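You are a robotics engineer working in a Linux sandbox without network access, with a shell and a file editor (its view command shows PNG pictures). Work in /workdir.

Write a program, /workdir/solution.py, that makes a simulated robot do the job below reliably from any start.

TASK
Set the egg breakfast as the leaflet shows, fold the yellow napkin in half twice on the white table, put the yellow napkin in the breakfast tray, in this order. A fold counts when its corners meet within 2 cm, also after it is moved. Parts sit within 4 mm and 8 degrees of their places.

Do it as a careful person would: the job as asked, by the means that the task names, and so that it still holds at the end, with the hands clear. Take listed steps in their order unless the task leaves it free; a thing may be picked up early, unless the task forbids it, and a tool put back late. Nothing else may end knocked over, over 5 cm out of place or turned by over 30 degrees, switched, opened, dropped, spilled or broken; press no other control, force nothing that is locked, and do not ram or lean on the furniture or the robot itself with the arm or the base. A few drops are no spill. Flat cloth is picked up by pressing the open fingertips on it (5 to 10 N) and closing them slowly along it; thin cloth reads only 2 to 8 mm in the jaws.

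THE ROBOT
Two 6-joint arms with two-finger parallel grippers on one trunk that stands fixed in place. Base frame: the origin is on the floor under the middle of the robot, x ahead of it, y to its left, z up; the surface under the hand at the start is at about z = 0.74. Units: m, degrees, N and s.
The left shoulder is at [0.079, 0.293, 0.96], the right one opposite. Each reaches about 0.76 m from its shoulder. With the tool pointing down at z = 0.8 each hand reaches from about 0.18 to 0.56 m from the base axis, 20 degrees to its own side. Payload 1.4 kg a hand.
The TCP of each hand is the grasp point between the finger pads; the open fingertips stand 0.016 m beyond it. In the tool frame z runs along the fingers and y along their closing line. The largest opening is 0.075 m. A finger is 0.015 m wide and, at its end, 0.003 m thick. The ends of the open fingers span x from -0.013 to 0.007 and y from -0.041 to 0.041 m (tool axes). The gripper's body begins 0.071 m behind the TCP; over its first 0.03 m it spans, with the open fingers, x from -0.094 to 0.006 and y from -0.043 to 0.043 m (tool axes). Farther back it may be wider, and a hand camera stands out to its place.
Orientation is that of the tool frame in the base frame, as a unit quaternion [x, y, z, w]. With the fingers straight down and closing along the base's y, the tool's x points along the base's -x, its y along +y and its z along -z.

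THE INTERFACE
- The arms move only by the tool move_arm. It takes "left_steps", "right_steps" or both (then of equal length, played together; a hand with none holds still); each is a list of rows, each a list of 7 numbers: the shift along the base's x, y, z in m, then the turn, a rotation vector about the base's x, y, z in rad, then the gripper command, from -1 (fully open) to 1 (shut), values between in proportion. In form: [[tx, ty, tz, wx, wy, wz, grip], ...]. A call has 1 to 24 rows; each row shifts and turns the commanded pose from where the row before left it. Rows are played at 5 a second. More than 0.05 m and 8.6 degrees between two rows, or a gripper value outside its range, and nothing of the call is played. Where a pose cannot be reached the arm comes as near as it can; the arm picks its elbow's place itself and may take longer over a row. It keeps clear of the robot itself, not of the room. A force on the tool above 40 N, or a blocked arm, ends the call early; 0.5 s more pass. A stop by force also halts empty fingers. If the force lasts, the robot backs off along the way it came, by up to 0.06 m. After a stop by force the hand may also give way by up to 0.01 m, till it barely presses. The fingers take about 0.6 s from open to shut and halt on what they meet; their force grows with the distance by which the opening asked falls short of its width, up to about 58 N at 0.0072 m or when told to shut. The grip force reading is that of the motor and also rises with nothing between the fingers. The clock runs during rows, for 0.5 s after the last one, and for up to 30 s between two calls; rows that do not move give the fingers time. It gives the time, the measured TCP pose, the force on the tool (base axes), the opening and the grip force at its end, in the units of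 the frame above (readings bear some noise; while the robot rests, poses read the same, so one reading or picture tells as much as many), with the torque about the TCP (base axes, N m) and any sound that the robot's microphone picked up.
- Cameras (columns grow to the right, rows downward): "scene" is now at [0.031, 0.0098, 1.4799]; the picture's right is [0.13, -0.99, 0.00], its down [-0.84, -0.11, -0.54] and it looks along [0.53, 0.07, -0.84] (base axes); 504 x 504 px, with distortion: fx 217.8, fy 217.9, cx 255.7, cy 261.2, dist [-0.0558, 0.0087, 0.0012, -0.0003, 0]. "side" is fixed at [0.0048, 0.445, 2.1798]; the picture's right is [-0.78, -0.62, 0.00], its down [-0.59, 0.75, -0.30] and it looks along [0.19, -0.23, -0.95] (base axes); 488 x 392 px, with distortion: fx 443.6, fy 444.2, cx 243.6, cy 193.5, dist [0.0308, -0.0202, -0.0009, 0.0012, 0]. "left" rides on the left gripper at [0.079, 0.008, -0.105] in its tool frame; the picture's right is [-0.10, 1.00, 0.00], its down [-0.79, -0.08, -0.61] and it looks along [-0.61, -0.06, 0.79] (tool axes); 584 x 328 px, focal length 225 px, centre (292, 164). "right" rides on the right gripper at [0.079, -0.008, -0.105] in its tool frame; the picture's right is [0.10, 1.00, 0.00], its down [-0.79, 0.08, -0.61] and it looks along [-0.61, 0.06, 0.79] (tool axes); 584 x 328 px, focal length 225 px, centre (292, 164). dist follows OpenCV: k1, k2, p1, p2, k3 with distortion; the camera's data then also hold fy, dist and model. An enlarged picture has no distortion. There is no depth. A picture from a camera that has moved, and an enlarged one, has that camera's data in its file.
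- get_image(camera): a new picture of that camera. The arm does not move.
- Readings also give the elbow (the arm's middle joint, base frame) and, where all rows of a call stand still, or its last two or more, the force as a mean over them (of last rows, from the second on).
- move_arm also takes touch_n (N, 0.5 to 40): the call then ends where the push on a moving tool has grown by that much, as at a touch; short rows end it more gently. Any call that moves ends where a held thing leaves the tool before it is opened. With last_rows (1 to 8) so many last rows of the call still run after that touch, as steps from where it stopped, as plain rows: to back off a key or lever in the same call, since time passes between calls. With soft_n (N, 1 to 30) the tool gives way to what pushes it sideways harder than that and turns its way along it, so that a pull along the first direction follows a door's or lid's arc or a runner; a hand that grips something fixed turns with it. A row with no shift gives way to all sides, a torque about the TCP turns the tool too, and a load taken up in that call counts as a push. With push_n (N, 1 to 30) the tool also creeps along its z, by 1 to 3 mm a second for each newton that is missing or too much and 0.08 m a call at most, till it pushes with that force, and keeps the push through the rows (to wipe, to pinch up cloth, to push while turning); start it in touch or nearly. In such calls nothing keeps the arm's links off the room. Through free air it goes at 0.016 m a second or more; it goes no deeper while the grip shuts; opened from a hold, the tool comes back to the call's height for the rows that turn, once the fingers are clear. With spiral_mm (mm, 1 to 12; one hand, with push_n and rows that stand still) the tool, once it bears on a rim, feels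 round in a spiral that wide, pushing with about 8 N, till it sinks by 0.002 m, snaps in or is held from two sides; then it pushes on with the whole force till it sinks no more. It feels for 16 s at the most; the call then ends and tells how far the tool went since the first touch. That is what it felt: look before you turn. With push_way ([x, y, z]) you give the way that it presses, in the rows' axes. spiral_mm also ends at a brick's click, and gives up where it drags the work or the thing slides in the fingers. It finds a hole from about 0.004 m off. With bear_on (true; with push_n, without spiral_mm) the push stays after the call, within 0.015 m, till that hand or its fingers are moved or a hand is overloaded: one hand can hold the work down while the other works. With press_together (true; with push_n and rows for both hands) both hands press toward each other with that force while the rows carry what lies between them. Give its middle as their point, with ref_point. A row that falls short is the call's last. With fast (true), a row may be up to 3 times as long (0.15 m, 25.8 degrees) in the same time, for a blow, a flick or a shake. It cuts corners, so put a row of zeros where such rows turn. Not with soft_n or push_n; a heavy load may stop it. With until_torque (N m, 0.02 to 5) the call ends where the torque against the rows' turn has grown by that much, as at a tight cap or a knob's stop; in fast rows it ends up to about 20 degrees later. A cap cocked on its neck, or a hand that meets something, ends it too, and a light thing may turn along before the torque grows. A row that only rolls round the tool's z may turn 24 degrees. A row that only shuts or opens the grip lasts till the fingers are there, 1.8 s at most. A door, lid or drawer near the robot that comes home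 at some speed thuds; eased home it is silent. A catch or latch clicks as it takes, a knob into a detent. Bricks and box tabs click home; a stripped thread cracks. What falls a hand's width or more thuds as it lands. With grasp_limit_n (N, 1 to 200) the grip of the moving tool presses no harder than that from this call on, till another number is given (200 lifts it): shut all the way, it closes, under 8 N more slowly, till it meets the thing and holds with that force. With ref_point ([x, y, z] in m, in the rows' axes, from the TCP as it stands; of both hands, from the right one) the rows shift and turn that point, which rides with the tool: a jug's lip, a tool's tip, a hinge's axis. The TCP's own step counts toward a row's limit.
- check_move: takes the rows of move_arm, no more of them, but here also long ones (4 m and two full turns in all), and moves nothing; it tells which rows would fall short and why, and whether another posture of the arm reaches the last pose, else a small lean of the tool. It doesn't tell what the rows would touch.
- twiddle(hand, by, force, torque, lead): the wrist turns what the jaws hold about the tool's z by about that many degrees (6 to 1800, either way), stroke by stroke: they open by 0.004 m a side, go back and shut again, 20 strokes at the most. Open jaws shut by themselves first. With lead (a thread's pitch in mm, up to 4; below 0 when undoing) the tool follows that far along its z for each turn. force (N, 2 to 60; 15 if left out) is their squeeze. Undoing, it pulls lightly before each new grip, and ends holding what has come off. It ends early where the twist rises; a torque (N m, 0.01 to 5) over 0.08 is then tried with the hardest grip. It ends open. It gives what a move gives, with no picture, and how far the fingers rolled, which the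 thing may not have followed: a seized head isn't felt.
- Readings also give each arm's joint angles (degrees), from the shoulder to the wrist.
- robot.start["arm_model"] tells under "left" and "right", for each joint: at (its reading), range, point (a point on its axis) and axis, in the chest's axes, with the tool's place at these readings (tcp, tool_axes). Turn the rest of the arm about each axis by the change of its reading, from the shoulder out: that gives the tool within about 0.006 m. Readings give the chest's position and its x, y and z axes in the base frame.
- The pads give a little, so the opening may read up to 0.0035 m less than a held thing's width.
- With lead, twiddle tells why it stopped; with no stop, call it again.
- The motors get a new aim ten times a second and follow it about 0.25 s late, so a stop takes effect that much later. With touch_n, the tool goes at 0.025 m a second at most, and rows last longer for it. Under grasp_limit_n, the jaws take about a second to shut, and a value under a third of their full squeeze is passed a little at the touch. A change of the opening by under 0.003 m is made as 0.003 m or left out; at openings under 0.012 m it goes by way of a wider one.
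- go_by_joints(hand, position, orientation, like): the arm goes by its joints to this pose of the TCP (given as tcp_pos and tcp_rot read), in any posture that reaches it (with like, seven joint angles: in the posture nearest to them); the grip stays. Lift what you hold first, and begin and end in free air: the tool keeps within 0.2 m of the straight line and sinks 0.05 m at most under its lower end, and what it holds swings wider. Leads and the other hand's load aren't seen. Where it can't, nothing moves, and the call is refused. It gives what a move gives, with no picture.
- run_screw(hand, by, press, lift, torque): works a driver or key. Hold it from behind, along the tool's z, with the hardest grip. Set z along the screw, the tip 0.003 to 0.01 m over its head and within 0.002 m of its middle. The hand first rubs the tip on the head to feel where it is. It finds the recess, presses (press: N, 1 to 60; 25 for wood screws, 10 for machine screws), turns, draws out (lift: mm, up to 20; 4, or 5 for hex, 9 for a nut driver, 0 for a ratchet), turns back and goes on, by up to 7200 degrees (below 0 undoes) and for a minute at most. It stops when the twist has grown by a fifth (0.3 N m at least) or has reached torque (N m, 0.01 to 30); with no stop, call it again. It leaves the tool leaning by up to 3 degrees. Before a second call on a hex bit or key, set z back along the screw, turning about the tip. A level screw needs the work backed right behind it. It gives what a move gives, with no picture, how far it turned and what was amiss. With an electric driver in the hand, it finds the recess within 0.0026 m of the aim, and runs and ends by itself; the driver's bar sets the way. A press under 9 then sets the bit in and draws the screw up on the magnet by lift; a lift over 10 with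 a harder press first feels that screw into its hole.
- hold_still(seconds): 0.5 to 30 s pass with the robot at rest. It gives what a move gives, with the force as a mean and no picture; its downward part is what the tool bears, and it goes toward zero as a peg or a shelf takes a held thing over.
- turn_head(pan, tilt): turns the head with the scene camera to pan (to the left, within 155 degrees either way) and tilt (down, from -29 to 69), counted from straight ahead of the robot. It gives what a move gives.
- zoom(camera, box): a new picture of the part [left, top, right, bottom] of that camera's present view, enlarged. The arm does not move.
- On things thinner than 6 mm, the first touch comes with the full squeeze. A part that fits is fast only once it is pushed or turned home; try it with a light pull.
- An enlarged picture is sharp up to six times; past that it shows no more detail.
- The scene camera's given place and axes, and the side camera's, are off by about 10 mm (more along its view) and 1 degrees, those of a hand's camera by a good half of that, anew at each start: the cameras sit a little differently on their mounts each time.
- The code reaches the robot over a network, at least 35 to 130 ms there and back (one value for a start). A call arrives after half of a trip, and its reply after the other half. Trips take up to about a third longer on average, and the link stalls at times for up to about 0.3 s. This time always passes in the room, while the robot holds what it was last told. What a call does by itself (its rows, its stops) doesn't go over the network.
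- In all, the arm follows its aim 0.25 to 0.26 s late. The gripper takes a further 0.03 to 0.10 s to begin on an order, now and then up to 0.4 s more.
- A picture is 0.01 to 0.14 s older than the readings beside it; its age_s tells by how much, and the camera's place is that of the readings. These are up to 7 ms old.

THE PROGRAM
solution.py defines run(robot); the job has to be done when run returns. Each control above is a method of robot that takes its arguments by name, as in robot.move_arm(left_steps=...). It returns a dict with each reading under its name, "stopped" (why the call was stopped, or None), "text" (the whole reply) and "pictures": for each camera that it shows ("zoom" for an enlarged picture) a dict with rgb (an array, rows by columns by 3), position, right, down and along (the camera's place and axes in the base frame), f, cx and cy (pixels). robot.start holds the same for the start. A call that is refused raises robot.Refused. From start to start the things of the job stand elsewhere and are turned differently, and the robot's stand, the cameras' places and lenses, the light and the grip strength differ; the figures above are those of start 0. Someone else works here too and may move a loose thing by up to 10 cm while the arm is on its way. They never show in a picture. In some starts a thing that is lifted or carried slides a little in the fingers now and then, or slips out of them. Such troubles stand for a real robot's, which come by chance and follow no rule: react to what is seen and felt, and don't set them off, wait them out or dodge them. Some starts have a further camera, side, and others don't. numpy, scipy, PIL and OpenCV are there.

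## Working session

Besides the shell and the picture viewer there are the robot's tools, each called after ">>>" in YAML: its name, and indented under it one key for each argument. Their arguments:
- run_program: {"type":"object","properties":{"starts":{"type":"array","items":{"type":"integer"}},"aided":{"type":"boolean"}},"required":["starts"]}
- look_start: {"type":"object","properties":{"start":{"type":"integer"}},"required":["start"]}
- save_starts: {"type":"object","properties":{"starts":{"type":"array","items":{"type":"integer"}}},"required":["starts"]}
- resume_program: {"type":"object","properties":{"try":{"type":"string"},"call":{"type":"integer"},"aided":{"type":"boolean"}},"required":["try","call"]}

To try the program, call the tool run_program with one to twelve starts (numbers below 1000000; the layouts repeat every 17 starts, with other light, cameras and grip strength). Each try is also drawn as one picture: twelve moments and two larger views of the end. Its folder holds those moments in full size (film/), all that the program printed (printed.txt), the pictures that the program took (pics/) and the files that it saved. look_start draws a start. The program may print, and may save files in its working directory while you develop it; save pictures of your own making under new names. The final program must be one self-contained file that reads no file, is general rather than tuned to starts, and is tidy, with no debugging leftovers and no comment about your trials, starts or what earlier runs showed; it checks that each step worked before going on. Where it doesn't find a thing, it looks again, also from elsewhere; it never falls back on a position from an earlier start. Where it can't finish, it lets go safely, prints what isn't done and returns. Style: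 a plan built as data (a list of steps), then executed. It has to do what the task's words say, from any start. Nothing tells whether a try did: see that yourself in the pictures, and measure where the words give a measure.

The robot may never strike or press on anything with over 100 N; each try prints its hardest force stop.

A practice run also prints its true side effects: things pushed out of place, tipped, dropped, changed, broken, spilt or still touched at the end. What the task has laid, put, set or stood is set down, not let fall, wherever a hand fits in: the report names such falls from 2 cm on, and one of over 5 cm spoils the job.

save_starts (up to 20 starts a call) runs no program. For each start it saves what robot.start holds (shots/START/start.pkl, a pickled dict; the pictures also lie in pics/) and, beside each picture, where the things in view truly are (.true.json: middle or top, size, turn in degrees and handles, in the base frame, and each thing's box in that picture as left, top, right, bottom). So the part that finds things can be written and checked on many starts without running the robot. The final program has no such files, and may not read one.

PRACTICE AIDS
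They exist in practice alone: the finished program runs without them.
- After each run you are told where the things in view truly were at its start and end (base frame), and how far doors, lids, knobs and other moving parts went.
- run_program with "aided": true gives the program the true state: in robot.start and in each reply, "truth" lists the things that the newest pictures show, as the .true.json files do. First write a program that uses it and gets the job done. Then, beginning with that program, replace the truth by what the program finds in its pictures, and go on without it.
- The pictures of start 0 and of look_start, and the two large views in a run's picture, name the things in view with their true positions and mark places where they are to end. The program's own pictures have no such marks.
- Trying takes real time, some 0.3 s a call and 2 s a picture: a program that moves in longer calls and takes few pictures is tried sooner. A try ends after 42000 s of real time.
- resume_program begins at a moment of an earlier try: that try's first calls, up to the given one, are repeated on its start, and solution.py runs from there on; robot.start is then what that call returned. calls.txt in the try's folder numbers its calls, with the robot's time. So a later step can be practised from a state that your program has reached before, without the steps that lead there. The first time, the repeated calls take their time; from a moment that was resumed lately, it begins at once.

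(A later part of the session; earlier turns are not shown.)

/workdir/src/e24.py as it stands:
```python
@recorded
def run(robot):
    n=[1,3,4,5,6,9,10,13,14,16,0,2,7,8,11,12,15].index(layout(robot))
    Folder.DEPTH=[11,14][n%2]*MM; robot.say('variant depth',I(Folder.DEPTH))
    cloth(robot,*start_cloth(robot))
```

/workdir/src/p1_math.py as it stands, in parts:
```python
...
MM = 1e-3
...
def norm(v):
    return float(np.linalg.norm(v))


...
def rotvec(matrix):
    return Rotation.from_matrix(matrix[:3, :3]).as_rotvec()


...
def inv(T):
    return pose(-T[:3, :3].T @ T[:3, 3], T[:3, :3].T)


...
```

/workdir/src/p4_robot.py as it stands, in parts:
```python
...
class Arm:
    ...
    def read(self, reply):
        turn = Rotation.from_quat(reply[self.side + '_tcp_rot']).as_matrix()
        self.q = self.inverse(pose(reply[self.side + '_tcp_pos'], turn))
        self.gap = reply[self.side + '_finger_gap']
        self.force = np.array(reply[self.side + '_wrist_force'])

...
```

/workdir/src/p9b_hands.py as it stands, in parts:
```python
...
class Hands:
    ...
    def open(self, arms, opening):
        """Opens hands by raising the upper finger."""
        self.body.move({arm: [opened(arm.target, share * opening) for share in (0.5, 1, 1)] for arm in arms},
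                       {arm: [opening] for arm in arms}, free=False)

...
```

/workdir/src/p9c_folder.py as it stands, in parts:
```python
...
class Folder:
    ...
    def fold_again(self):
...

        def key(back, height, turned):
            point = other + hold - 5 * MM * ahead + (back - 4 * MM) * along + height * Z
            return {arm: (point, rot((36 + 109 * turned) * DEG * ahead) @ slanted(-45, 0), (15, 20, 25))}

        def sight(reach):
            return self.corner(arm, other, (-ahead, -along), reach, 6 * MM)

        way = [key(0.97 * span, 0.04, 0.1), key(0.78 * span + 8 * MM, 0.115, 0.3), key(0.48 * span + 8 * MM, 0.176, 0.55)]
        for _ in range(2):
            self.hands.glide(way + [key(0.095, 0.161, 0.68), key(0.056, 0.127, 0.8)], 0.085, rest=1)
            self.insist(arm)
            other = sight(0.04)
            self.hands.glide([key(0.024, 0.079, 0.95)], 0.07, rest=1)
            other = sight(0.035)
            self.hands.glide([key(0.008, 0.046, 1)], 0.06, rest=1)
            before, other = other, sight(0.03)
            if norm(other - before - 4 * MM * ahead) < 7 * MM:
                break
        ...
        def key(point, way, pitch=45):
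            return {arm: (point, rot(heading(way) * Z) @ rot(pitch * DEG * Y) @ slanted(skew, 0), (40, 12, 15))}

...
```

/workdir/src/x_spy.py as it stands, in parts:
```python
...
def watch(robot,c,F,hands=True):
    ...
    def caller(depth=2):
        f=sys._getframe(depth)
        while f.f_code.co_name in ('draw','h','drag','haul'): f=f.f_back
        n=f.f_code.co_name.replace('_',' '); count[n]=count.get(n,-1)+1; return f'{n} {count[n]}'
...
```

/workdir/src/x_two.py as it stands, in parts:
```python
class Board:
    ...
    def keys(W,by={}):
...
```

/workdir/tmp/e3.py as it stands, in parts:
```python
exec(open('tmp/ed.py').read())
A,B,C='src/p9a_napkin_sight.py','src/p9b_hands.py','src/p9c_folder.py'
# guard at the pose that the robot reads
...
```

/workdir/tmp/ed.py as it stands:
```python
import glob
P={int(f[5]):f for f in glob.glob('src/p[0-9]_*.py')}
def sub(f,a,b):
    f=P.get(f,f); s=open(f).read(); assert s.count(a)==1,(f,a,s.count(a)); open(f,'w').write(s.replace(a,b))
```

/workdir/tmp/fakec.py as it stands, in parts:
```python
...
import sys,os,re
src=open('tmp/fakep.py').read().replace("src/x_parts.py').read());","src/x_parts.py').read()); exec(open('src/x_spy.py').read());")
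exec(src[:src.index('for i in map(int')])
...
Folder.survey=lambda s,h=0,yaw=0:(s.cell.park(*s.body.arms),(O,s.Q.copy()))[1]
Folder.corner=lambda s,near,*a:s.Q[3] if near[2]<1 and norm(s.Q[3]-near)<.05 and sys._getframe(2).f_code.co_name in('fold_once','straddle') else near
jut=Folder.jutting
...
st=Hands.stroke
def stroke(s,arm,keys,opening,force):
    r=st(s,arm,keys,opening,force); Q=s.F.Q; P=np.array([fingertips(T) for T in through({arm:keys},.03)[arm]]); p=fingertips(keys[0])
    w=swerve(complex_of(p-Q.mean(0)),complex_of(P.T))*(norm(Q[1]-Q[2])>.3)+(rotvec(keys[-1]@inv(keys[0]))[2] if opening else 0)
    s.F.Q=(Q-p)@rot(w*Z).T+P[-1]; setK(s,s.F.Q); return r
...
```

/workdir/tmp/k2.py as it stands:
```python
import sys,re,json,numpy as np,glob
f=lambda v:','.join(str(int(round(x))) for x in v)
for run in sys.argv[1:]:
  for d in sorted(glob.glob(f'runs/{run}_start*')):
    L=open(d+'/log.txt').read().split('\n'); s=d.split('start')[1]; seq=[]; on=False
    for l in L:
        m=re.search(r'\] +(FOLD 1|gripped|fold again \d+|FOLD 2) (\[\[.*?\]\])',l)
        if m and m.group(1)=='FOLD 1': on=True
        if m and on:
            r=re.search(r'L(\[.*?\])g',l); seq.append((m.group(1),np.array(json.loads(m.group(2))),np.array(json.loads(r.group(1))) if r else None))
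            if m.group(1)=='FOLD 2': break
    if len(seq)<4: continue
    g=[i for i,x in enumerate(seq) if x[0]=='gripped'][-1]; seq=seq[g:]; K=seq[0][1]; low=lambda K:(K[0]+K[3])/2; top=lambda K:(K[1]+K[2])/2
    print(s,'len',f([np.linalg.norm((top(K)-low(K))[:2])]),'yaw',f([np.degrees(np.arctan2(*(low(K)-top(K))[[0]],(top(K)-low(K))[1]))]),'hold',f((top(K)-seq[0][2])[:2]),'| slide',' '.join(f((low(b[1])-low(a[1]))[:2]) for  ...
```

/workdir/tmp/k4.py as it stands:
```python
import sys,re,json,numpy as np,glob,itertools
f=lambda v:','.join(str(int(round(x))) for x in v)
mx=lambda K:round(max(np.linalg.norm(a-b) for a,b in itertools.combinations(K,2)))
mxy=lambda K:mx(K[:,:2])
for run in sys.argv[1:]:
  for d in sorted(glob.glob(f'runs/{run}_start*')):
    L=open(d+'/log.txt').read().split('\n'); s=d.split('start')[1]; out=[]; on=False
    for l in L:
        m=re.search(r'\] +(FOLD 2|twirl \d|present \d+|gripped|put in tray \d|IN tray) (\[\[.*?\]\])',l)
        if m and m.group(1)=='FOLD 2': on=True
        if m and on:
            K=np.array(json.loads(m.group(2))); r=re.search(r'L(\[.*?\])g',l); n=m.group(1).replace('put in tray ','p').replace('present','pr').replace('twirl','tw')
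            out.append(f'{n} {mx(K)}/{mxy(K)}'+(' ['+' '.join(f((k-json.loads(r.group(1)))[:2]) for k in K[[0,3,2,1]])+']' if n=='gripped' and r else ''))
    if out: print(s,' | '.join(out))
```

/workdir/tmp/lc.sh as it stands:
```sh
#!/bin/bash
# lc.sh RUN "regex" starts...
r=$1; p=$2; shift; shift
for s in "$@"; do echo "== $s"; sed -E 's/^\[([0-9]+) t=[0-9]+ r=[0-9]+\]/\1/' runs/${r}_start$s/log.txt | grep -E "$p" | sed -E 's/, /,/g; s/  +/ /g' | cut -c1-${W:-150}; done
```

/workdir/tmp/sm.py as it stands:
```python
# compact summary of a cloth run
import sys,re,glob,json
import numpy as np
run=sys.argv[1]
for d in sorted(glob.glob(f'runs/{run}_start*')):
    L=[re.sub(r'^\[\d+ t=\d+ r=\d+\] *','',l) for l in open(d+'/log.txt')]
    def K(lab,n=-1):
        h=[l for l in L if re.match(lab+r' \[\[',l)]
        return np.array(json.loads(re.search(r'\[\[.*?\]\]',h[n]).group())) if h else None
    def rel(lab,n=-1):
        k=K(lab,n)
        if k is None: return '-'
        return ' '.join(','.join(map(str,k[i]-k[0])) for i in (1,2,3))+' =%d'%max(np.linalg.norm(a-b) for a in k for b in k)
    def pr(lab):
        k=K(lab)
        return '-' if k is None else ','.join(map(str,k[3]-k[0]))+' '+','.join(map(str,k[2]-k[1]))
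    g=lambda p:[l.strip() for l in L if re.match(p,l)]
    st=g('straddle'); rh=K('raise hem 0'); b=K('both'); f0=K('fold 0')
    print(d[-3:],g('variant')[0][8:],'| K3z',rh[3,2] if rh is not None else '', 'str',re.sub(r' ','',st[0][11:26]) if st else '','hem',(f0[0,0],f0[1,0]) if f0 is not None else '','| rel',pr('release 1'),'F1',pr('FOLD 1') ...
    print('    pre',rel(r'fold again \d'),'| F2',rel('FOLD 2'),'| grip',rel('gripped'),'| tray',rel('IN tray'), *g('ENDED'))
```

```bash
cd /workdir; cat > tmp/e1.py <<'E'
exec(open('tmp/ed.py').read())
C='src/p9c_folder.py'
sub(C,'''        way = [key(0.97 * span, 0.04, 0.1), key(0.78 * span + 8 * MM, 0.115, 0.3), key(0.48 * span + 8 * MM, 0.176, 0.55)]
''','''        other = other + 6 * MM * ahead - 3 * MM * along
        way = [key(0.97 * span, 0.04, 0.1), key(0.78 * span, 0.115, 0.3), key(0.48 * span, 0.176, 0.55)]
''')
sub(C,'key(0.095, 0.161, 0.68), key(0.056, 0.127, 0.8)','key(0.089, 0.161, 0.68), key(0.052, 0.127, 0.8)')
F='tmp/fakec.py'
sub(F,'Folder.corner=lambda s,near,*a','Folder.corner=lambda s,arm,near,*a')
sub(F,'def stroke(s,arm,keys,opening,force):\n    r=st(s,arm,keys,opening,force)','def stroke(s,arm,keys,force):\n    opening=len(keys)==7 and norm(s.F.Q[1]-s.F.Q[2])<.3; r=st(s,arm,keys,force)')
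sub(F,'+(rotvec(keys[-1]@inv(keys[0]))[2] if opening','+(sum(rotvec(b@inv(a))[2] for a,b in zip(keys,keys[1:])) if opening')
sub('tmp/sm.py',"(f0[0,0],f0[1,0])","(int(f0[0,0]),int(f0[1,0]))")
sub('src/x_spy.py',"in ('draw','h','drag','haul')","in ('draw','h','drag','haul','<lambda>')")
E
python3 tmp/e1.py; ./build.sh src/x_spy.py src/e24.py; (python3 tmp/fakec.py src/e24.py 1 10 13 3 | cut -c1-170 > tmp/a.txt; python3 tmp/fakec.py src/e24.py 4 6 14 16 9 | cut -c1-170 > tmp/b.txt); sed -n 1,40p tmp/a.txt; grep -h "==\|J[0-9]\|TROUBLE\|ENDED\|Error" tmp/a.txt tmp/b.txt
```

```text
duplicates: []
2708 solution.py
== 1 24 s
[0 t=0 r=0] variant depth 11
[6 t=15 r=2] edges 0 0 
[12 t=29 r=4] stroke [483, 308] [76, 23] did [76, 23] 
[19 t=42 r=4] stroke [390, 450] [0, 44] did [0, 44] 
[21 t=43 r=5] jutting 332 over 31 moved [6, 4] true [[681, -329, 0], [692, 23, 0], [332, 31, 0], [321, -318, 0]]
[26 t=50 r=5] stroke [396, 502] [0, -7] did [0, -7] 
[28 t=51 r=5] jutting 331 over 23 moved [-1, 0] true [[685, -333, 0], [691, 20, 0], [331, 23, 0], [325, -326, 0]]
[32 t=60 r=6] grip True hold [-21, 14, -8] 
[42 t=78 r=8] straddle 37 [39, -16, -13] 
[48 t=82 r=11] insets [13, 37] tail 30 skew -1
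[50 t=86 r=14] hem err [22, -56] [53, -56]
[81 t=133 r=17] stroke [411, 438] [0, 62] did [0, 62] 
[83 t=134 r=17] jutting 353 over 28 moved [0, 0] true [[552, -308, 0], [527, 40, 0], [353, 28, 0], [377, -320, 0]]
[87 t=143 r=18] grip True hold [-26, 19, -8] 
[118 t=192 r=19] stroke [422, 250] [32, 227] did [32, 227] 
[125 t=205 r=20] stroke [454, 478] [0, 15] did [0, 15] 
[127 t=206 r=20] jutting 425 over 36 moved [0, 0] true [[530, -188, 0], [589, -23, 0], [425, 36, 0], [366, -129, 0]]
[131 t=215 r=22] grip True hold [-12, 27, -8] 
[152 t=247 r=24] bed [[-364, 111, -6], [-533, 156, -6], [-578, -12, -6], [-409, -57, -6]]

== 10 14 s
[0 t=0 r=0] variant depth 11
[6 t=15 r=1] edges 0 0 
[12 t=28 r=2] stroke [403, 246] [0, 44] did [0, 44] 
[14 t=29 r=2] jutting 349 over 30 moved [6, 3] true [[671, -355, 0], [707, -4, 0], [349, 30, 0], [313, -318, 0]]
[18 t=38 r=3] grip True hold [-21, 22, -8] 
[28 t=55 r=5] straddle 37 [39, -13, -15] 
[34 t=60 r=6] insets [19, 37] tail 32 skew -2
[36 t=64 r=8] hem err [16, -63] [52, -65]
[68 t=114 r=10] stroke [420, 235] [0, 61] did [0, 61] 
[70 t=115 r=10] jutting 365 over 28 moved [0, 0] true [[540, -322, 0], [540, 28, 0], [365, 28, 0], [365, -322, 0]]
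[74 t=124 r=10] grip True hold [-26, 20, -8] 
[108 t=178 r=12] stroke [414, 45] [39, 221] did [39, 221] 
[116 t=194 r=13] stroke [452, 266] [0, 26] did [0, 26] 
[118 t=196 r=13] jutting 424 over 36 moved [0, 0] true [[528, -188, 0], [588, -24, 0], [424, 36, 0], [364, -128, 0]]
[122 t=204 r=13] grip True hold [-12, 28, -8] 
[144 t=238 r=14] bed [[-346, 42, -6], [-514, 93, -6], [-565, -74, -6], [-398, -125, -6]]

== 13 13 s
== 1 24 s
== 10 14 s
== 13 13 s
== 3 20 s
== 4 16 s
== 6 17 s
== 14 18 s
== 16 13 s
== 9 11 s
```

>>> run_program:
  starts: [171,172,173,174,175,176,178,179,180,183,184,186]
  aided: true

```text
start 171: the program ran to its end; ended at 347 s after 198 calls; force stops 0; side effects: none; picture: runs/031_start171/film.png
truly, at the start (base frame, m): breakfast tray middle [0.444, -0.028, 0.751], turned -95.0 degrees; egg cup middle [0.431, -0.229, 0.765], turned -87.0 degrees; brown boiled egg middle [0.509, -0.293, 0.776], turned -87.0 degrees; egg cup middle [0.434, -0.297, 0.765], turned -87.0 degrees; white boiled egg middle [0.424, -0.413, 0.768], turned 34.0 degrees; salt shaker middle [0.58, -0.22, 0.772], turned -87.0 degrees; pepper shaker middle [0.584, -0.288, 0.772], turned -87.0 degrees; wooden egg spoon middle [0.353, -0.268, 0.756], turned -87.0 degrees; yellow napkin middle [0.444, 0.319, 0.742], its own corners [[0.623, 0.143, 0.74], [0.624, 0.496, 0.74], [0.264, 0.493, 0.74], [0.263, 0.144, 0.74]], 100% lying open; white table top [0.596, -0.19, 0.74], turned 90.0 degrees; breakfast tray top [0.387, -0.024, 0.746], turned -95.0 degrees; egg cup tray middle [0.457, -0.261, 0.748], turned -87.0 degrees
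truly, at the end (base frame, m): breakfast tray middle [0.443, -0.027, 0.751], turned -95.0 degrees; egg cup middle [0.431, -0.229, 0.765], turned -87.0 degrees; brown boiled egg middle [0.509, -0.293, 0.776], turned -87.0 degrees; egg cup middle [0.434, -0.297, 0.765], turned -87.0 degrees; white boiled egg middle [0.424, -0.413, 0.768], turned 34.0 degrees; salt shaker middle [0.58, -0.22, 0.772], turned -87.0 degrees; pepper shaker middle [0.584, -0.288, 0.772], turned -87.0 degrees; wooden egg spoon middle [0.353, -0.268, 0.756], turned -87.0 degrees; yellow napkin middle [0.367, 0.005, 0.753], its own corners [[0.294, 0.079, 0.746], [0.307, 0.078, 0.757], [0.301, 0.084, 0.75], [0.292, 0.069, 0.752]], 23% lying open; white table top [0.596, -0.19, 0.74], turned 90.0 degrees; breakfast tray top [0.386, -0.023, 0.746], turned -95.0 degrees

start 172: the program ran to its end; ended at 413 s after 238 calls; force stops 0; side effects: none; picture: runs/031_start172/film.png
truly, at the start (base frame, m): breakfast tray middle [0.522, -0.155, 0.751], turned -84.0 degrees; egg cup middle [0.528, -0.554, 0.761], turned 168.0 degrees; brown boiled egg middle [0.538, -0.445, 0.776], turned -94.0 degrees; egg cup middle [0.465, -0.41, 0.765], turned 130.0 degrees; white boiled egg middle [0.542, -0.377, 0.776], turned -94.0 degrees; salt shaker middle [0.617, -0.382, 0.772], turned -94.0 degrees; pepper shaker middle [0.613, -0.45, 0.772], turned -94.0 degrees; wooden egg spoon middle [0.385, -0.401, 0.756], turned -94.0 degrees; yellow napkin middle [0.515, 0.129, 0.742], its own corners [[0.693, -0.049, 0.74], [0.696, 0.305, 0.74], [0.336, 0.304, 0.74], [0.333, -0.045, 0.74]], 100% lying open; white table top [0.646, -0.34, 0.74], turned 90.0 degrees; breakfast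 tray top [0.465, -0.162, 0.746], turned -84.0 degrees; egg cup tray middle [0.49, -0.407, 0.748], turned -94.0 degrees
truly, at the end (base frame, m): breakfast tray middle [0.523, -0.159, 0.751], turned -83.0 degrees; egg cup middle [0.528, -0.554, 0.761], turned 168.0 degrees; brown boiled egg middle [0.538, -0.445, 0.776], turned -94.0 degrees; egg cup middle [0.465, -0.41, 0.765], turned 130.0 degrees; white boiled egg middle [0.542, -0.377, 0.776], turned -94.0 degrees; salt shaker middle [0.617, -0.382, 0.772], turned -94.0 degrees; pepper shaker middle [0.613, -0.45, 0.772], turned -94.0 degrees; wooden egg spoon middle [0.385, -0.401, 0.756], turned -94.0 degrees; yellow napkin middle [0.451, -0.147, 0.753], its own corners [[0.366, -0.101, 0.746], [0.374, -0.082, 0.759], [0.364, -0.102, 0.752], [0.369, -0.076, 0.748]], 24% lying open; white table top [0.646, -0.34, 0.74], turned 90.0 degrees; breakfast tray top [0.466, -0.166, 0.746], turned -83.0 degrees

start 173: the program ran to its end; ended at 356 s after 213 calls; force stops 0; side effects: none; picture: runs/031_start173/film.png
truly, at the start (base frame, m): breakfast tray middle [0.502, -0.083, 0.751], turned -82.0 degrees; egg cup middle [0.483, -0.276, 0.765], turned -90.0 degrees; brown boiled egg middle [0.47, -0.344, 0.772], turned -161.0 degrees; egg cup middle [0.489, -0.45, 0.761], turned -88.0 degrees; white boiled egg middle [0.558, -0.276, 0.776], turned -90.0 degrees; salt shaker middle [0.633, -0.276, 0.772], turned -90.0 degrees; pepper shaker middle [0.633, -0.344, 0.772], turned -90.0 degrees; wooden egg spoon middle [0.403, -0.311, 0.756], turned -90.0 degrees; yellow napkin middle [0.484, 0.279, 0.742], its own corners [[0.669, 0.109, 0.74], [0.657, 0.463, 0.74], [0.298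, 0.447, 0.74], [0.309, 0.098, 0.74]], 100% lying open; white table top [0.646, -0.24, 0.74], turned 90.0 degrees; breakfast tray top [0.445, -0.091, 0.746], turned -82.0 degrees; egg cup tray middle [0.508, -0.31, 0.748], turned -90.0 degrees
truly, at the end (base frame, m): breakfast tray middle [0.501, -0.083, 0.751], turned -82.0 degrees; egg cup middle [0.483, -0.276, 0.765], turned -90.0 degrees; brown boiled egg middle [0.47, -0.344, 0.772], turned -161.0 degrees; egg cup middle [0.489, -0.45, 0.761], turned -88.0 degrees; white boiled egg middle [0.558, -0.276, 0.776], turned -90.0 degrees; salt shaker middle [0.633, -0.276, 0.772], turned -90.0 degrees; pepper shaker middle [0.633, -0.344, 0.772], turned -90.0 degrees; wooden egg spoon middle [0.403, -0.311, 0.756], turned -90.0 degrees; yellow napkin middle [0.429, -0.073, 0.754], its own corners [[0.343, -0.008, 0.746], [0.34, -0.015, 0.758], [0.341, -0.009, 0.746], [0.34, -0.023, 0.746]], 23% lying open; white table top [0.646, -0.24, 0.74], turned 90.0 degrees; breakfast tray top [0.444, -0.091, 0.746], turned -82.0 degrees

start 174: the program ran to its end; ended at 368 s after 221 calls; force stops 0; side effects: none; picture: runs/031_start174/film.png
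truly, at the start (base frame, m): breakfast tray middle [0.393, -0.063, 0.751], turned -92.0 degrees; egg cup middle [0.384, -0.296, 0.765], turned 29.0 degrees; brown boiled egg middle [0.45, -0.438, 0.768], turned 110.0 degrees; egg cup middle [0.37, -0.423, 0.761], turned -35.0 degrees; white boiled egg middle [0.461, -0.27, 0.776], turned -89.0 degrees; salt shaker middle [0.536, -0.268, 0.772], turned -89.0 degrees; pepper shaker middle [0.537, -0.336, 0.772], turned -89.0 degrees; wooden egg spoon middle [0.306, -0.308, 0.756], turned -89.0 degrees; yellow napkin middle [0.409, 0.259, 0.742], its own corners [[0.607, 0.104, 0.74], [0.567, 0.456, 0.74], [0.21, 0.412, 0.74], [0.249, 0.064, 0.74]], 100% lying open; white table top [0.546, -0.24, 0.74], turned 90.0 degrees; breakfast tray top [0.336, -0.061, 0.746], turned -92.0 degrees; egg cup tray middle [0.411, -0.305, 0.748], turned -89.0 degrees
truly, at the end (base frame, m): breakfast tray middle [0.393, -0.063, 0.751], turned -92.0 degrees; egg cup middle [0.384, -0.296, 0.765], turned 29.0 degrees; brown boiled egg middle [0.45, -0.438, 0.768], turned 110.0 degrees; egg cup middle [0.37, -0.423, 0.761], turned -35.0 degrees; white boiled egg middle [0.461, -0.27, 0.776], turned -89.0 degrees; salt shaker middle [0.536, -0.268, 0.772], turned -89.0 degrees; pepper shaker middle [0.537, -0.336, 0.772], turned -89.0 degrees; wooden egg spoon middle [0.306, -0.308, 0.756], turned -89.0 degrees; yellow napkin middle [0.304, -0.024, 0.753], its own corners [[0.237, 0.038, 0.759], [0.236, 0.047, 0.763], [0.237, 0.05, 0.763], [0.233, 0.04, 0.762]], 21% lying open; white table top [0.546, -0.24, 0.74], turned 90.0 degrees; breakfast tray top [0.336, -0.061, 0.746], turned -92.0 degrees

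start 175: the program ran to its end; ended at 388 s after 226 calls; force stops 0; side effects: none; picture: runs/031_start175/film.png
truly, at the start (base frame, m): breakfast tray middle [0.479, -0.115, 0.751], turned -90.0 degrees; egg cup middle [0.425, -0.315, 0.765], turned -91.0 degrees; brown boiled egg middle [0.51, -0.504, 0.768], turned 26.0 degrees; egg cup middle [0.423, -0.383, 0.765], turned -91.0 degrees; white boiled egg middle [0.5, -0.317, 0.776], turned -91.0 degrees; salt shaker middle [0.575, -0.319, 0.772], turned -91.0 degrees; pepper shaker middle [0.573, -0.387, 0.772], turned -91.0 degrees; wooden egg spoon middle [0.344, -0.348, 0.756], turned -91.0 degrees; yellow napkin middle [0.443, 0.202, 0.742], its own corners [[0.612, 0.016, 0.74], [0.632, 0.369, 0.74], [0.273, 0.386, 0.74], [0.252, 0.038, 0.74]], 100% lying open; white table top [0.596, -0.29, 0.74], turned 90.0 degrees; breakfast tray top [0.421, -0.115, 0.746], turned -90.0 degrees; egg cup tray middle [0.449, -0.35, 0.748], turned -91.0 degrees
truly, at the end (base frame, m): breakfast tray middle [0.478, -0.114, 0.751], turned -90.0 degrees; egg cup middle [0.425, -0.315, 0.765], turned -91.0 degrees; brown boiled egg middle [0.51, -0.504, 0.768], turned 26.0 degrees; egg cup middle [0.423, -0.383, 0.765], turned -91.0 degrees; white boiled egg middle [0.5, -0.317, 0.776], turned -91.0 degrees; salt shaker middle [0.575, -0.319, 0.772], turned -91.0 degrees; pepper shaker middle [0.573, -0.387, 0.772], turned -91.0 degrees; wooden egg spoon middle [0.344, -0.348, 0.756], turned -91.0 degrees; yellow napkin middle [0.403, -0.084, 0.753], its own corners [[0.327, -0.005, 0.75], [0.336, -0.006, 0.754], [0.329, -0.008, 0.751], [0.323, -0.01, 0.753]], 23% lying open; white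 table top [0.596, -0.29, 0.74], turned 90.0 degrees; breakfast tray top [0.421, -0.115, 0.746], turned -90.0 degrees

start 176: the program ran to its end; ended at 384 s after 225 calls; force stops 0; side effects: none; picture: runs/031_start176/film.png
truly, at the start (base frame, m): breakfast tray middle [0.467, -0.162, 0.751], turned -89.0 degrees; egg cup middle [0.482, -0.537, 0.761], turned -26.0 degrees; brown boiled egg middle [0.508, -0.444, 0.776], turned -90.0 degrees; egg cup middle [0.407, -0.39, 0.765], turned 98.0 degrees; white boiled egg middle [0.407, -0.529, 0.768], turned 108.0 degrees; salt shaker middle [0.583, -0.376, 0.772], turned -90.0 degrees; pepper shaker middle [0.583, -0.444, 0.772], turned -90.0 degrees; wooden egg spoon middle [0.353, -0.41, 0.756], turned -90.0 degrees; yellow napkin middle [0.442, 0.173, 0.742], its own corners [[0.633, 0.011, 0.74], [0.608, 0.363, 0.74], [0.25, 0.334, 0.74], [0.274, -0.014, 0.74]], 100% lying open; white table top [0.596, -0.34, 0.74], turned 90.0 degrees; breakfast tray top [0.409, -0.162, 0.746], turned -89.0 degrees; egg cup tray middle [0.458, -0.41, 0.748], turned -90.0 degrees
truly, at the end (base frame, m): breakfast tray middle [0.466, -0.161, 0.751], turned -89.0 degrees; egg cup middle [0.482, -0.537, 0.761], turned -26.0 degrees; brown boiled egg middle [0.508, -0.444, 0.776], turned -90.0 degrees; egg cup middle [0.407, -0.39, 0.765], turned 98.0 degrees; white boiled egg middle [0.407, -0.529, 0.768], turned 108.0 degrees; salt shaker middle [0.583, -0.376, 0.772], turned -90.0 degrees; pepper shaker middle [0.583, -0.444, 0.772], turned -90.0 degrees; wooden egg spoon middle [0.353, -0.41, 0.756], turned -90.0 degrees; yellow napkin middle [0.391, -0.139, 0.753], its own corners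 [[0.313, -0.064, 0.746], [0.314, -0.068, 0.751], [0.313, -0.071, 0.751], [0.309, -0.07, 0.747]], 24% lying open; white table top [0.596, -0.34, 0.74], turned 90.0 degrees; breakfast tray top [0.409, -0.162, 0.746], turned -89.0 degrees; egg cup tray middle [0.458, -0.41, 0.748], turned -90.0 degrees

start 178: the program ran to its end; ended at 352 s after 202 calls; force stops 0; side effects: none; picture: runs/031_start178/film.png
truly, at the start (base frame, m): breakfast tray middle [0.491, -0.028, 0.751], turned -94.0 degrees; egg cup middle [0.415, -0.246, 0.765], turned -81.0 degrees; brown boiled egg middle [0.512, -0.378, 0.763], turned 29.0 degrees; egg cup middle [0.426, -0.313, 0.765], turned -81.0 degrees; white boiled egg middle [0.49, -0.235, 0.776], turned -81.0 degrees; salt shaker middle [0.564, -0.223, 0.772], turned -81.0 degrees; pepper shaker middle [0.574, -0.291, 0.772], turned -81.0 degrees; wooden egg spoon middle [0.342, -0.292, 0.756], turned -81.0 degrees; yellow napkin middle [0.48, 0.325, 0.742], its own corners [[0.667, 0.157, 0.74], [0.652, 0.51, 0.74], [0.292, 0.491, 0.74], [0.307, 0.142, 0.74]], 100% lying open; white table top [0.596, -0.19, 0.74], turned 90.0 degrees; breakfast tray top [0.434, -0.025, 0.746], turned -94.0 degrees; egg cup tray middle [0.445, -0.276, 0.748], turned -81.0 degrees
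truly, at the end (base frame, m): breakfast tray middle [0.491, -0.028, 0.751], turned -94.0 degrees; egg cup middle [0.415, -0.246, 0.765], turned -81.0 degrees; brown boiled egg middle [0.512, -0.378, 0.763], turned 29.0 degrees; egg cup middle [0.426, -0.313, 0.765], turned -81.0 degrees; white boiled egg middle [0.49, -0.235, 0.776], turned -81.0 degrees; salt shaker middle [0.564, -0.223, 0.772], turned -81.0 degrees; pepper shaker middle [0.574, -0.291, 0.772], turned -81.0 degrees; wooden egg spoon middle [0.342, -0.292, 0.756], turned -81.0 degrees; yellow napkin middle [0.417, 0.002, 0.752], its own corners [[0.34, 0.068, 0.746], [0.345, 0.085, 0.755], [0.344, 0.093, 0.751], [0.332, 0.071, 0.747]], 24% lying open; white table top [0.596, -0.19, 0.74], turned 90.0 degrees; breakfast tray top [0.434, -0.025, 0.746], turned -94.0 degrees

start 179: the program ran to its end; ended at 322 s after 191 calls; force stops 0; side effects: none; picture: runs/031_start179/film.png
truly, at the start (base frame, m): breakfast tray middle [0.526, -0.123, 0.751], turned -92.0 degrees; egg cup middle [0.513, -0.317, 0.765], turned -172.0 degrees; brown boiled egg middle [0.451, -0.481, 0.768], turned -64.0 degrees; egg cup middle [0.496, -0.393, 0.765], turned -89.0 degrees; white boiled egg middle [0.549, -0.484, 0.768], turned -4.0 degrees; salt shaker middle [0.645, -0.323, 0.772], turned -89.0 degrees; pepper shaker middle [0.646, -0.391, 0.772], turned -89.0 degrees; wooden egg spoon middle [0.416, -0.36, 0.756], turned -89.0 degrees; yellow napkin middle [0.529, 0.217, 0.742], its own corners [[0.695, 0.029, 0.74], [0.72, 0.382, 0.74], [0.361, 0.403, 0.74], [0.336, 0.055, 0.74]], 100% lying open; white table top [0.646, -0.29, 0.74], turned 90.0 degrees; breakfast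 tray top [0.469, -0.121, 0.746], turned -92.0 degrees; egg cup tray middle [0.521, -0.359, 0.748], turned -89.0 degrees
truly, at the end (base frame, m): breakfast tray middle [0.526, -0.123, 0.751], turned -92.0 degrees; egg cup middle [0.513, -0.317, 0.765], turned -172.0 degrees; brown boiled egg middle [0.451, -0.481, 0.768], turned -64.0 degrees; egg cup middle [0.496, -0.393, 0.765], turned -89.0 degrees; white boiled egg middle [0.549, -0.484, 0.768], turned -4.0 degrees; salt shaker middle [0.645, -0.323, 0.772], turned -89.0 degrees; pepper shaker middle [0.646, -0.391, 0.772], turned -89.0 degrees; wooden egg spoon middle [0.416, -0.36, 0.756], turned -89.0 degrees; yellow napkin middle [0.449, -0.093, 0.754], its own corners [[0.374, -0.021, 0.746], [0.382, -0.019, 0.76], [0.37, -0.019, 0.747], [0.372, -0.018, 0.747]], 24% lying open; white table top [0.646, -0.29, 0.74], turned 90.0 degrees; breakfast tray top [0.469, -0.121, 0.746], turned -92.0 degrees

start 180: the program ran to its end; ended at 357 s after 199 calls; force stops 0; side effects: none; picture: runs/031_start180/film.png
truly, at the start (base frame, m): breakfast tray middle [0.525, -0.217, 0.751], turned -93.0 degrees; egg cup middle [0.482, -0.416, 0.765], turned -89.0 degrees; brown boiled egg middle [0.56, -0.587, 0.768], turned 35.0 degrees; egg cup middle [0.452, -0.602, 0.761], turned 121.0 degrees; white boiled egg middle [0.512, -0.475, 0.772], turned -4.0 degrees; salt shaker middle [0.632, -0.412, 0.772], turned -89.0 degrees; pepper shaker middle [0.634, -0.48, 0.772], turned -89.0 degrees; wooden egg spoon middle [0.403, -0.453, 0.756], turned -89.0 degrees; yellow napkin middle [0.523, 0.123, 0.742], its own corners [[0.702, -0.053, 0.74], [0.703, 0.3, 0.74], [0.343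, 0.298, 0.74], [0.341, -0.052, 0.74]], 100% lying open; white table top [0.646, -0.39, 0.74], turned 90.0 degrees; breakfast tray top [0.467, -0.214, 0.746], turned -93.0 degrees; egg cup tray middle [0.508, -0.45, 0.748], turned -89.0 degrees
truly, at the end (base frame, m): breakfast tray middle [0.525, -0.217, 0.751], turned -93.0 degrees; egg cup middle [0.482, -0.416, 0.765], turned -89.0 degrees; brown boiled egg middle [0.56, -0.587, 0.768], turned 35.0 degrees; egg cup middle [0.452, -0.602, 0.761], turned 121.0 degrees; white boiled egg middle [0.512, -0.475, 0.772], turned -4.0 degrees; salt shaker middle [0.632, -0.412, 0.772], turned -89.0 degrees; pepper shaker middle [0.634, -0.48, 0.772], turned -89.0 degrees; wooden egg spoon middle [0.403, -0.453, 0.756], turned -89.0 degrees; yellow napkin middle [0.454, -0.194, 0.753], its own corners [[0.379, -0.125, 0.746], [0.39, -0.114, 0.753], [0.381, -0.115, 0.75], [0.381, -0.115, 0.749]], 24% lying open; white table top [0.646, -0.39, 0.74], turned 90.0 degrees; breakfast tray top [0.467, -0.214, 0.746], turned -93.0 degrees

start 183: the program ran to its end; ended at 369 s after 207 calls; force stops 0; side effects: none; picture: runs/031_start183/film.png
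truly, at the start (base frame, m): breakfast tray middle [0.41, -0.108, 0.751], turned 92.0 degrees; egg cup middle [0.356, -0.319, 0.765], turned -115.0 degrees; brown boiled egg middle [0.384, -0.514, 0.768], turned 157.0 degrees; egg cup middle [0.456, -0.465, 0.761], turned 6.0 degrees; white boiled egg middle [0.454, -0.322, 0.776], turned -92.0 degrees; salt shaker middle [0.529, -0.324, 0.772], turned -92.0 degrees; pepper shaker middle [0.527, -0.392, 0.772], turned -92.0 degrees; wooden egg spoon middle [0.298, -0.351, 0.756], turned -92.0 degrees; yellow napkin middle [0.421, 0.199, 0.742], its own corners [[0.6, 0.023, 0.74], [0.601, 0.376, 0.74], [0.24, 0.373, 0.74], [0.24, 0.024, 0.74]], 100% lying open; white table top [0.546, -0.29, 0.74], turned 90.0 degrees; breakfast tray top [0.467, -0.106, 0.746], turned 92.0 degrees; egg cup tray middle [0.403, -0.354, 0.748], turned -92.0 degrees
truly, at the end (base frame, m): breakfast tray middle [0.409, -0.108, 0.751], turned 92.0 degrees; egg cup middle [0.356, -0.319, 0.765], turned -115.0 degrees; brown boiled egg middle [0.384, -0.514, 0.768], turned 157.0 degrees; egg cup middle [0.456, -0.465, 0.761], turned 6.0 degrees; white boiled egg middle [0.454, -0.322, 0.776], turned -92.0 degrees; salt shaker middle [0.529, -0.324, 0.772], turned -92.0 degrees; pepper shaker middle [0.527, -0.392, 0.772], turned -92.0 degrees; wooden egg spoon middle [0.298, -0.351, 0.756], turned -92.0 degrees; yellow napkin middle [0.45, -0.085, 0.754], its own corners [[0.374, -0.004, 0.746], [0.385, -0.022, 0.753], [0.374, -0.014, 0.747], [0.371, -0.006, 0.746]], 23% lying open; white table top [0.546, -0.29, 0.74], turned 90.0 degrees; breakfast tray top [0.467, -0.106, 0.746], turned 92.0 degrees; egg cup tray middle [0.403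, -0.354, 0.748], turned -92.0 degrees

start 184: the program ran to its end; ended at 397 s after 227 calls; force stops 0; side effects: none; picture: runs/031_start184/film.png
truly, at the start (base frame, m): breakfast tray middle [0.477, -0.071, 0.751], turned 92.0 degrees; egg cup middle [0.405, -0.352, 0.765], turned 90.0 degrees; brown boiled egg middle [0.398, -0.307, 0.765], turned 53.0 degrees; egg cup middle [0.5, -0.441, 0.761], turned 12.0 degrees; white boiled egg middle [0.428, -0.456, 0.768], turned -26.0 degrees; salt shaker middle [0.583, -0.276, 0.772], turned -90.0 degrees; pepper shaker middle [0.583, -0.344, 0.772], turned -90.0 degrees; wooden egg spoon middle [0.353, -0.311, 0.756], turned -90.0 degrees; yellow napkin middle [0.471, 0.249, 0.742], its own corners [[0.65, 0.073, 0.74], [0.651, 0.426, 0.74], [0.29, 0.423, 0.74], [0.29, 0.074, 0.74]], 100% lying open; white table top [0.596, -0.24, 0.74], turned 90.0 degrees; breakfast tray top [0.535, -0.069, 0.746], turned 92.0 degrees; egg cup tray middle [0.458, -0.31, 0.748], turned -90.0 degrees
truly, at the end (base frame, m): breakfast tray middle [0.477, -0.071, 0.751], turned 92.0 degrees; egg cup middle [0.405, -0.352, 0.765], turned 90.0 degrees; brown boiled egg middle [0.398, -0.307, 0.765], turned 53.0 degrees; egg cup middle [0.5, -0.441, 0.761], turned 12.0 degrees; white boiled egg middle [0.428, -0.456, 0.768], turned -26.0 degrees; salt shaker middle [0.583, -0.276, 0.772], turned -90.0 degrees; pepper shaker middle [0.583, -0.344, 0.772], turned -90.0 degrees; wooden egg spoon middle [0.353, -0.311, 0.756], turned -90.0 degrees; yellow napkin middle [0.48, 0.371, 0.736], its own corners [[0.464, 0.182, 0.74], [0.407, 0.465, 0.682], [0.422, 0.467, 0.698], [0.408, 0.229, 0.74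]], 42% lying open; white table top [0.596, -0.24, 0.74], turned 90.0 degrees; breakfast tray top [0.535, -0.069, 0.746], turned 92.0 degrees
ended: the fold has not come out square

start 186: the program ran to its end; ended at 389 s after 227 calls; force stops 0; side effects: none; picture: runs/031_start186/film.png
truly, at the start (base frame, m): breakfast tray middle [0.495, -0.242, 0.751], turned -92.0 degrees; egg cup middle [0.439, -0.506, 0.765], turned 89.0 degrees; brown boiled egg middle [0.508, -0.494, 0.776], turned -90.0 degrees; egg cup middle [0.478, -0.614, 0.761], turned 131.0 degrees; white boiled egg middle [0.508, -0.426, 0.776], turned -90.0 degrees; salt shaker middle [0.583, -0.426, 0.772], turned -90.0 degrees; pepper shaker middle [0.583, -0.494, 0.772], turned -90.0 degrees; wooden egg spoon middle [0.353, -0.461, 0.756], turned -90.0 degrees; yellow napkin middle [0.473, 0.112, 0.742], its own corners [[0.623, -0.089, 0.74], [0.678, 0.26, 0.74], [0.321, 0.312, 0.74], [0.267, -0.033, 0.74]], 100% lying open; white table top [0.596, -0.39, 0.74], turned 90.0 degrees; breakfast tray top [0.437, -0.24, 0.746], turned -92.0 degrees; egg cup tray middle [0.458, -0.46, 0.748], turned -90.0 degrees
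truly, at the end (base frame, m): breakfast tray middle [0.495, -0.242, 0.751], turned -92.0 degrees; egg cup middle [0.439, -0.506, 0.765], turned 89.0 degrees; brown boiled egg middle [0.508, -0.494, 0.776], turned -90.0 degrees; egg cup middle [0.478, -0.614, 0.761], turned 131.0 degrees; white boiled egg middle [0.508, -0.426, 0.776], turned -90.0 degrees; salt shaker middle [0.583, -0.426, 0.772], turned -90.0 degrees; pepper shaker middle [0.583, -0.494, 0.772], turned -90.0 degrees; wooden egg spoon middle [0.353, -0.461, 0.756], turned -90.0 degrees; yellow napkin middle [0.419, -0.217, 0.755], its own corners [[0.339, -0.139, 0.746], [0.356, -0.156, 0.754], [0.341, -0.151, 0.751], [0.342, -0.137, 0.746]], 23% lying open; white table top [0.596, -0.39, 0.74], turned 90.0 degrees; breakfast tray top [0.437, -0.24, 0.746], turned -92.0 degrees; egg cup tray middle [0.458, -0.46, 0.748], turned -90.0 degrees
```

```bash
cd /workdir; python3 tmp/sm.py 031; python3 tmp/k2.py 031; python3 tmp/k4.py 031 | sed 's/| p0.*| p2/| p2/'; W=150 tmp/lc.sh 031 "TROUBLE|ENDED|HIDDEN|off|!!" 171 172 173 174 175 176 178 179 180 183 184 186
```

```text
171 depth 11 | K3z 3 str [32,-22,-14] hem (423, 375) | rel 13,3,9 -1,1,5 F1 14,2,8 -1,1,3
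    pre 4,10,13 -2,5,8 20,0,6 =22 | F2 3,9,10 -3,5,8 20,0,6 =23 | grip 7,-4,-3 5,2,0 -10,-16,-2 =23 | tray 13,-1,11 7,5,4 -2,-10,6 =18
172 depth 14 | K3z 3 str [32,-15,-11] hem (391, 371) | rel -16,5,2 9,-2,8 F1 -33,9,1 9,-3,8
    pre -16,4,14 0,-3,7 -26,3,1 =27 | F2 -18,6,12 0,-3,3 -25,4,1 =26 | grip 11,19,3 -4,2,2 10,22,4 =24 | tray 8,19,13 -2,-1,6 3,25,2 =26
173 depth 14 | K3z 3 str [28,-21,-11] hem (403, 369) | rel 15,0,3 -1,-3,0 F1 16,-1,5 -2,-4,0
    pre 4,-3,16 0,-2,2 18,-3,2 =19 | F2 4,-3,9 1,-2,0 18,-2,0 =18 | grip -4,1,3 -2,0,1 -10,-15,-1 =18 | tray -3,-7,12 -2,-1,0 -3,-15,0 =15
174 depth 11 | K3z 9 str [37,-12,-19] hem (408, 384) | rel -6,5,0 -2,0,0 F1 -6,5,0 -3,0,0
    pre -7,1,14 -12,1,1 -4,0,0 =15 | F2 -9,1,7 -15,5,5 -3,0,0 =16 | grip 4,9,2 8,14,2 1,4,1 =16 | tray -1,9,4 0,12,4 -4,2,3 =12
175 depth 14 | K3z 4 str [35,-19,-16] hem (372, 384) | rel 0,2,9 2,-1,5 F1 2,1,4 2,-1,5
    pre 0,9,18 2,6,15 5,-2,1 =20 | F2 -2,8,9 2,2,9 6,-2,0 =15 | grip 7,0,0 1,-2,1 -4,-4,1 =11 | tray 9,-1,4 2,-3,1 -4,-5,3 =13
176 depth 11 | K3z 4 str [40,-13,-12] hem (383, 376) | rel 2,1,1 5,-2,5 F1 1,1,1 6,-1,7
    pre 6,-1,17 9,1,15 8,-2,1 =18 | F2 4,-2,2 11,-2,1 8,-2,1 =11 | grip -3,-1,1 -6,-8,0 -6,-6,0 =10 | tray 1,-4,5 0,-7,5 -4,-6,1 =8
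178 depth 14 | K3z 3 str [37,-11,-16] hem (415, 376) | rel -7,-1,2 -3,-1,5 F1 -6,-1,1 -3,-2,5
    pre -16,-1,6 -22,-5,0 -1,-8,1 =22 | F2 -17,-1,5 -22,-4,0 0,-7,1 =22 | grip 6,19,5 6,25,7 -6,4,4 =26 | tray 5,17,9 4,25,5 -8,3,1 =25
179 depth 14 | K3z 4 str [35,-18,-17] hem (370, 376) | rel -5,4,6 2,3,3 F1 -5,3,3 1,2,4
    pre -7,4,12 -8,-4,4 -2,-2,1 =14 | F2 -4,3,8 -5,-5,1 -1,-2,1 =10 | grip 5,5,2 -4,4,4 -1,3,2 =9 | tray 8,2,14 -4,2,1 -2,3,1 =17
180 depth 11 | K3z 4 str [32,-20,-13] hem (385, 378) | rel -11,7,5 -1,-3,6 F1 -10,6,2 -1,-3,5
    pre -10,2,8 -13,3,2 -7,2,2 =13 | F2 -9,3,3 -12,3,1 -6,1,0 =12 | grip 10,13,2 3,10,3 4,6,1 =16 | tray 11,11,7 2,10,4 2,10,3 =17
183 depth 14 | K3z 9 str [37,-14,-15] hem (400, 393) | rel 2,1,1 1,0,4 F1 -1,0,1 1,0,3
    pre 12,9,9 10,-2,11 1,-2,0 =17 | F2 12,8,6 8,-2,7 2,-2,0 =15 | grip 3,-12,-3 -3,-5,1 -3,0,1 =14 | tray 11,-18,7 0,-10,1 -3,-2,0 =22
184 depth 11 | K3z 34 str [15,-4,-28] hem (454, 376) | rel -59,38,0 13,-45,1 F1 -60,37,0 13,-45,1
    pre - | F2 - | grip 24,343,-28 -331,325,-3 -359,30,0 =495 | tray - ENDED the fold has not come out square
186 depth 14 | K3z 5 str [40,-19,-20] hem (382, 379) | rel -3,3,0 4,7,3 F1 -3,3,0 3,6,2
    pre 12,15,6 8,3,5 -3,2,0 =20 | F2 11,15,10 11,2,1 -3,2,0 =21 | grip 6,-14,-5 -2,-9,-1 3,2,0 =17 | tray 17,-17,8 2,-12,5 3,2,0 =25
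171 len 347 yaw 4 hold -28,16 | slide 8,-11 0,0 1,-2 3,-8 0,-1 -1,0 | top-L -27,-13,-1 top-low -10,13,18 -9,8,8 -10,7,6
172 len 336 yaw 2 hold -20,16 | slide 6,-7 0,0 2,-1 0,-2 -6,-4 -2,2 | top-L -22,-6,-2 top-low 3,2,18 5,-1,10 4,0,7
173 len 347 yaw 1 hold -25,22 | slide 6,-10 0,0 0,0 0,-1 0,0 -1,0 | top-L -28,-11,2 top-low -11,4,18 -7,-1,8 -6,-2,4
174 len 346 yaw -2 hold -27,20 | slide 5,-7 0,0 0,-1 0,0 0,0 -6,-6 | top-L -30,-10,0 top-low -6,6,24 -8,1,8 -10,3,6
175 len 348 yaw -3 hold -22,20 | slide 5,-7 1,-1 0,0 4,-6 -7,-11 0,0 | top-L -24,-4,0 top-low -2,14,20 -2,8,16 -3,6,9
176 len 346 yaw 1 hold -24,15 | slide 10,-11 1,0 0,0 0,-2 0,0 -6,-4 | top-L -25,-6,-2 top-low 0,8,20 4,1,16 4,-1,1
178 len 349 yaw 2 hold -32,16 | slide 8,-12 0,-1 2,-2 6,-10 0,0 0,0 | top-L -34,-13,5 top-low -13,7,25 -18,1,2 -20,1,2
179 len 352 yaw -3 hold -28,18 | slide 8,-10 0,0 0,0 0,-4 0,0 0,0 | top-L -32,-6,2 top-low -10,8,19 -6,1,8 -4,0,4
180 len 347 yaw -1 hold -28,14 | slide 4,-5 0,0 0,0 0,-1 0,0 -2,0 | top-L -30,-6,-2 top-low -10,6,18 -8,2,4 -8,2,2
183 len 347 yaw -3 hold -26,20 | slide 2,-2 0,-1 0,-2 1,-3 -7,-16 -2,-1 | top-L -22,1,-5 top-low 11,9,19 10,4,10 9,4,6
186 len 346 yaw -3 hold -20,13 | slide 11,-16 0,0 0,0 2,-5 -8,-25 -18,-12 | top-L -22,-2,-10 top-low 10,12,12 12,8,6 12,8,6
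171 FOLD 2 24/24 | pr 2 23/23 | gripped 24/23 [-13,23 -23,7 -8,25 -6,19] | p2 24/23 | p3 19/19 | IN tray 18/17
172 FOLD 2 26/26 | pr 4 31/27 | gripped 24/24 [-18,5 -8,27 -22,7 -7,24] | p2 25/24 | p3 27/26 | IN tray 27/26
173 FOLD 2 18/18 | pr 3 19/16 | gripped 18/18 [-6,27 -16,12 -8,27 -10,28] | p2 18/17 | p3 16/14 | IN tray 15/15
174 FOLD 2 17/16 | pr 2 16/15 | pr 3 16/15 | gripped 16/16 [-16,10 -15,14 -8,24 -12,19] | p2 16/15 | p3 11/10 | IN tray 13/12
175 FOLD 2 16/13 | pr 3 28/14 | gripped 12/12 [-8,30 -12,26 -7,28 -1,30] | p2 11/11 | p3 14/13 | IN tray 14/14
176 FOLD 2 11/11 | pr 4 12/10 | gripped 10/10 [-9,28 -15,22 -15,20 -12,27] | p2 10/9 | p3 10/7 | IN tray 9/7
178 FOLD 2 22/22 | pr 2 23/22 | gripped 27/26 [-14,7 -20,11 -8,32 -8,26] | p2 25/23 | p3 26/25 | IN tray 26/25
179 FOLD 2 11/8 | pr 2 17/8 | gripped 9/9 [-14,20 -15,23 -18,24 -9,25] | p2 9/9 | p3 15/14 | IN tray 18/12
180 FOLD 2 12/12 | pr 2 21/14 | gripped 17/16 [-15,12 -11,18 -12,22 -5,25] | p2 16/16 | p3 20/17 | IN tray 17/16
183 FOLD 2 16/14 | pr 2 23/16 | gripped 14/13 [-11,29 -14,29 -14,24 -8,17] | p2 14/11 | p3 22/21 | IN tray 22/21
186 FOLD 2 22/19 | pr 4 23/18 | gripped 17/16 [-12,26 -9,28 -14,17 -6,12] | p2 18/15 | p3 25/24 | IN tray 25/24
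== 171
185 off glide left [4,-6,11]
188 off settle left [4,-6,12]
== 172
224 off glide left [10,-7,13]
227 off settle left [9,-6,12]
== 173
200 off glide left [5,-8,12]
203 off settle left [7,-10,12]
== 174
207 off glide left [7,-8,10]
210 off settle left [7,-7,9]
215 off smooth left [6,-8,6]
== 175
212 off glide left [7,-8,12]
215 off settle left [6,-7,11]
== 176
210 off glide left [7,-11,11]
213 off settle left [6,-11,11]
== 178
== 179
177 off glide left [3,-7,12]
180 off settle left [4,-6,11]
186 off smooth left [6,-10,4]
== 180
97 off smooth left [-7,7,-10]
185 off glide left [5,-7,11]
188 off settle left [4,-8,11]
== 183
194 off glide left [9,-9,12]
197 off settle left [7,-9,12]
== 184
63 TROUBLE jutting the napkin's hem is not to be seen
63 TROUBLE present the napkin's hem is not to be seen
82 TROUBLE jutting the napkin's hem is not to be seen
82 TROUBLE present the napkin's hem is not to be seen
152 sight right HIDDEN moved [0,0] err [-40,20]
158 sight right HIDDEN moved [0,0] err [-40,20]
225 TROUBLE present the napkin cannot be drawn over the table's edge
227 TROUBLE take the fold has not come out square
227 ENDED the fold has not come out square
== 186
169 off smooth left [3,13,2]
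213 off glide left [5,-11,14]
216 off settle left [4,-11,13]
218 off glide left [-5,5,-10]
221 off smooth left [6,-11,8]
```

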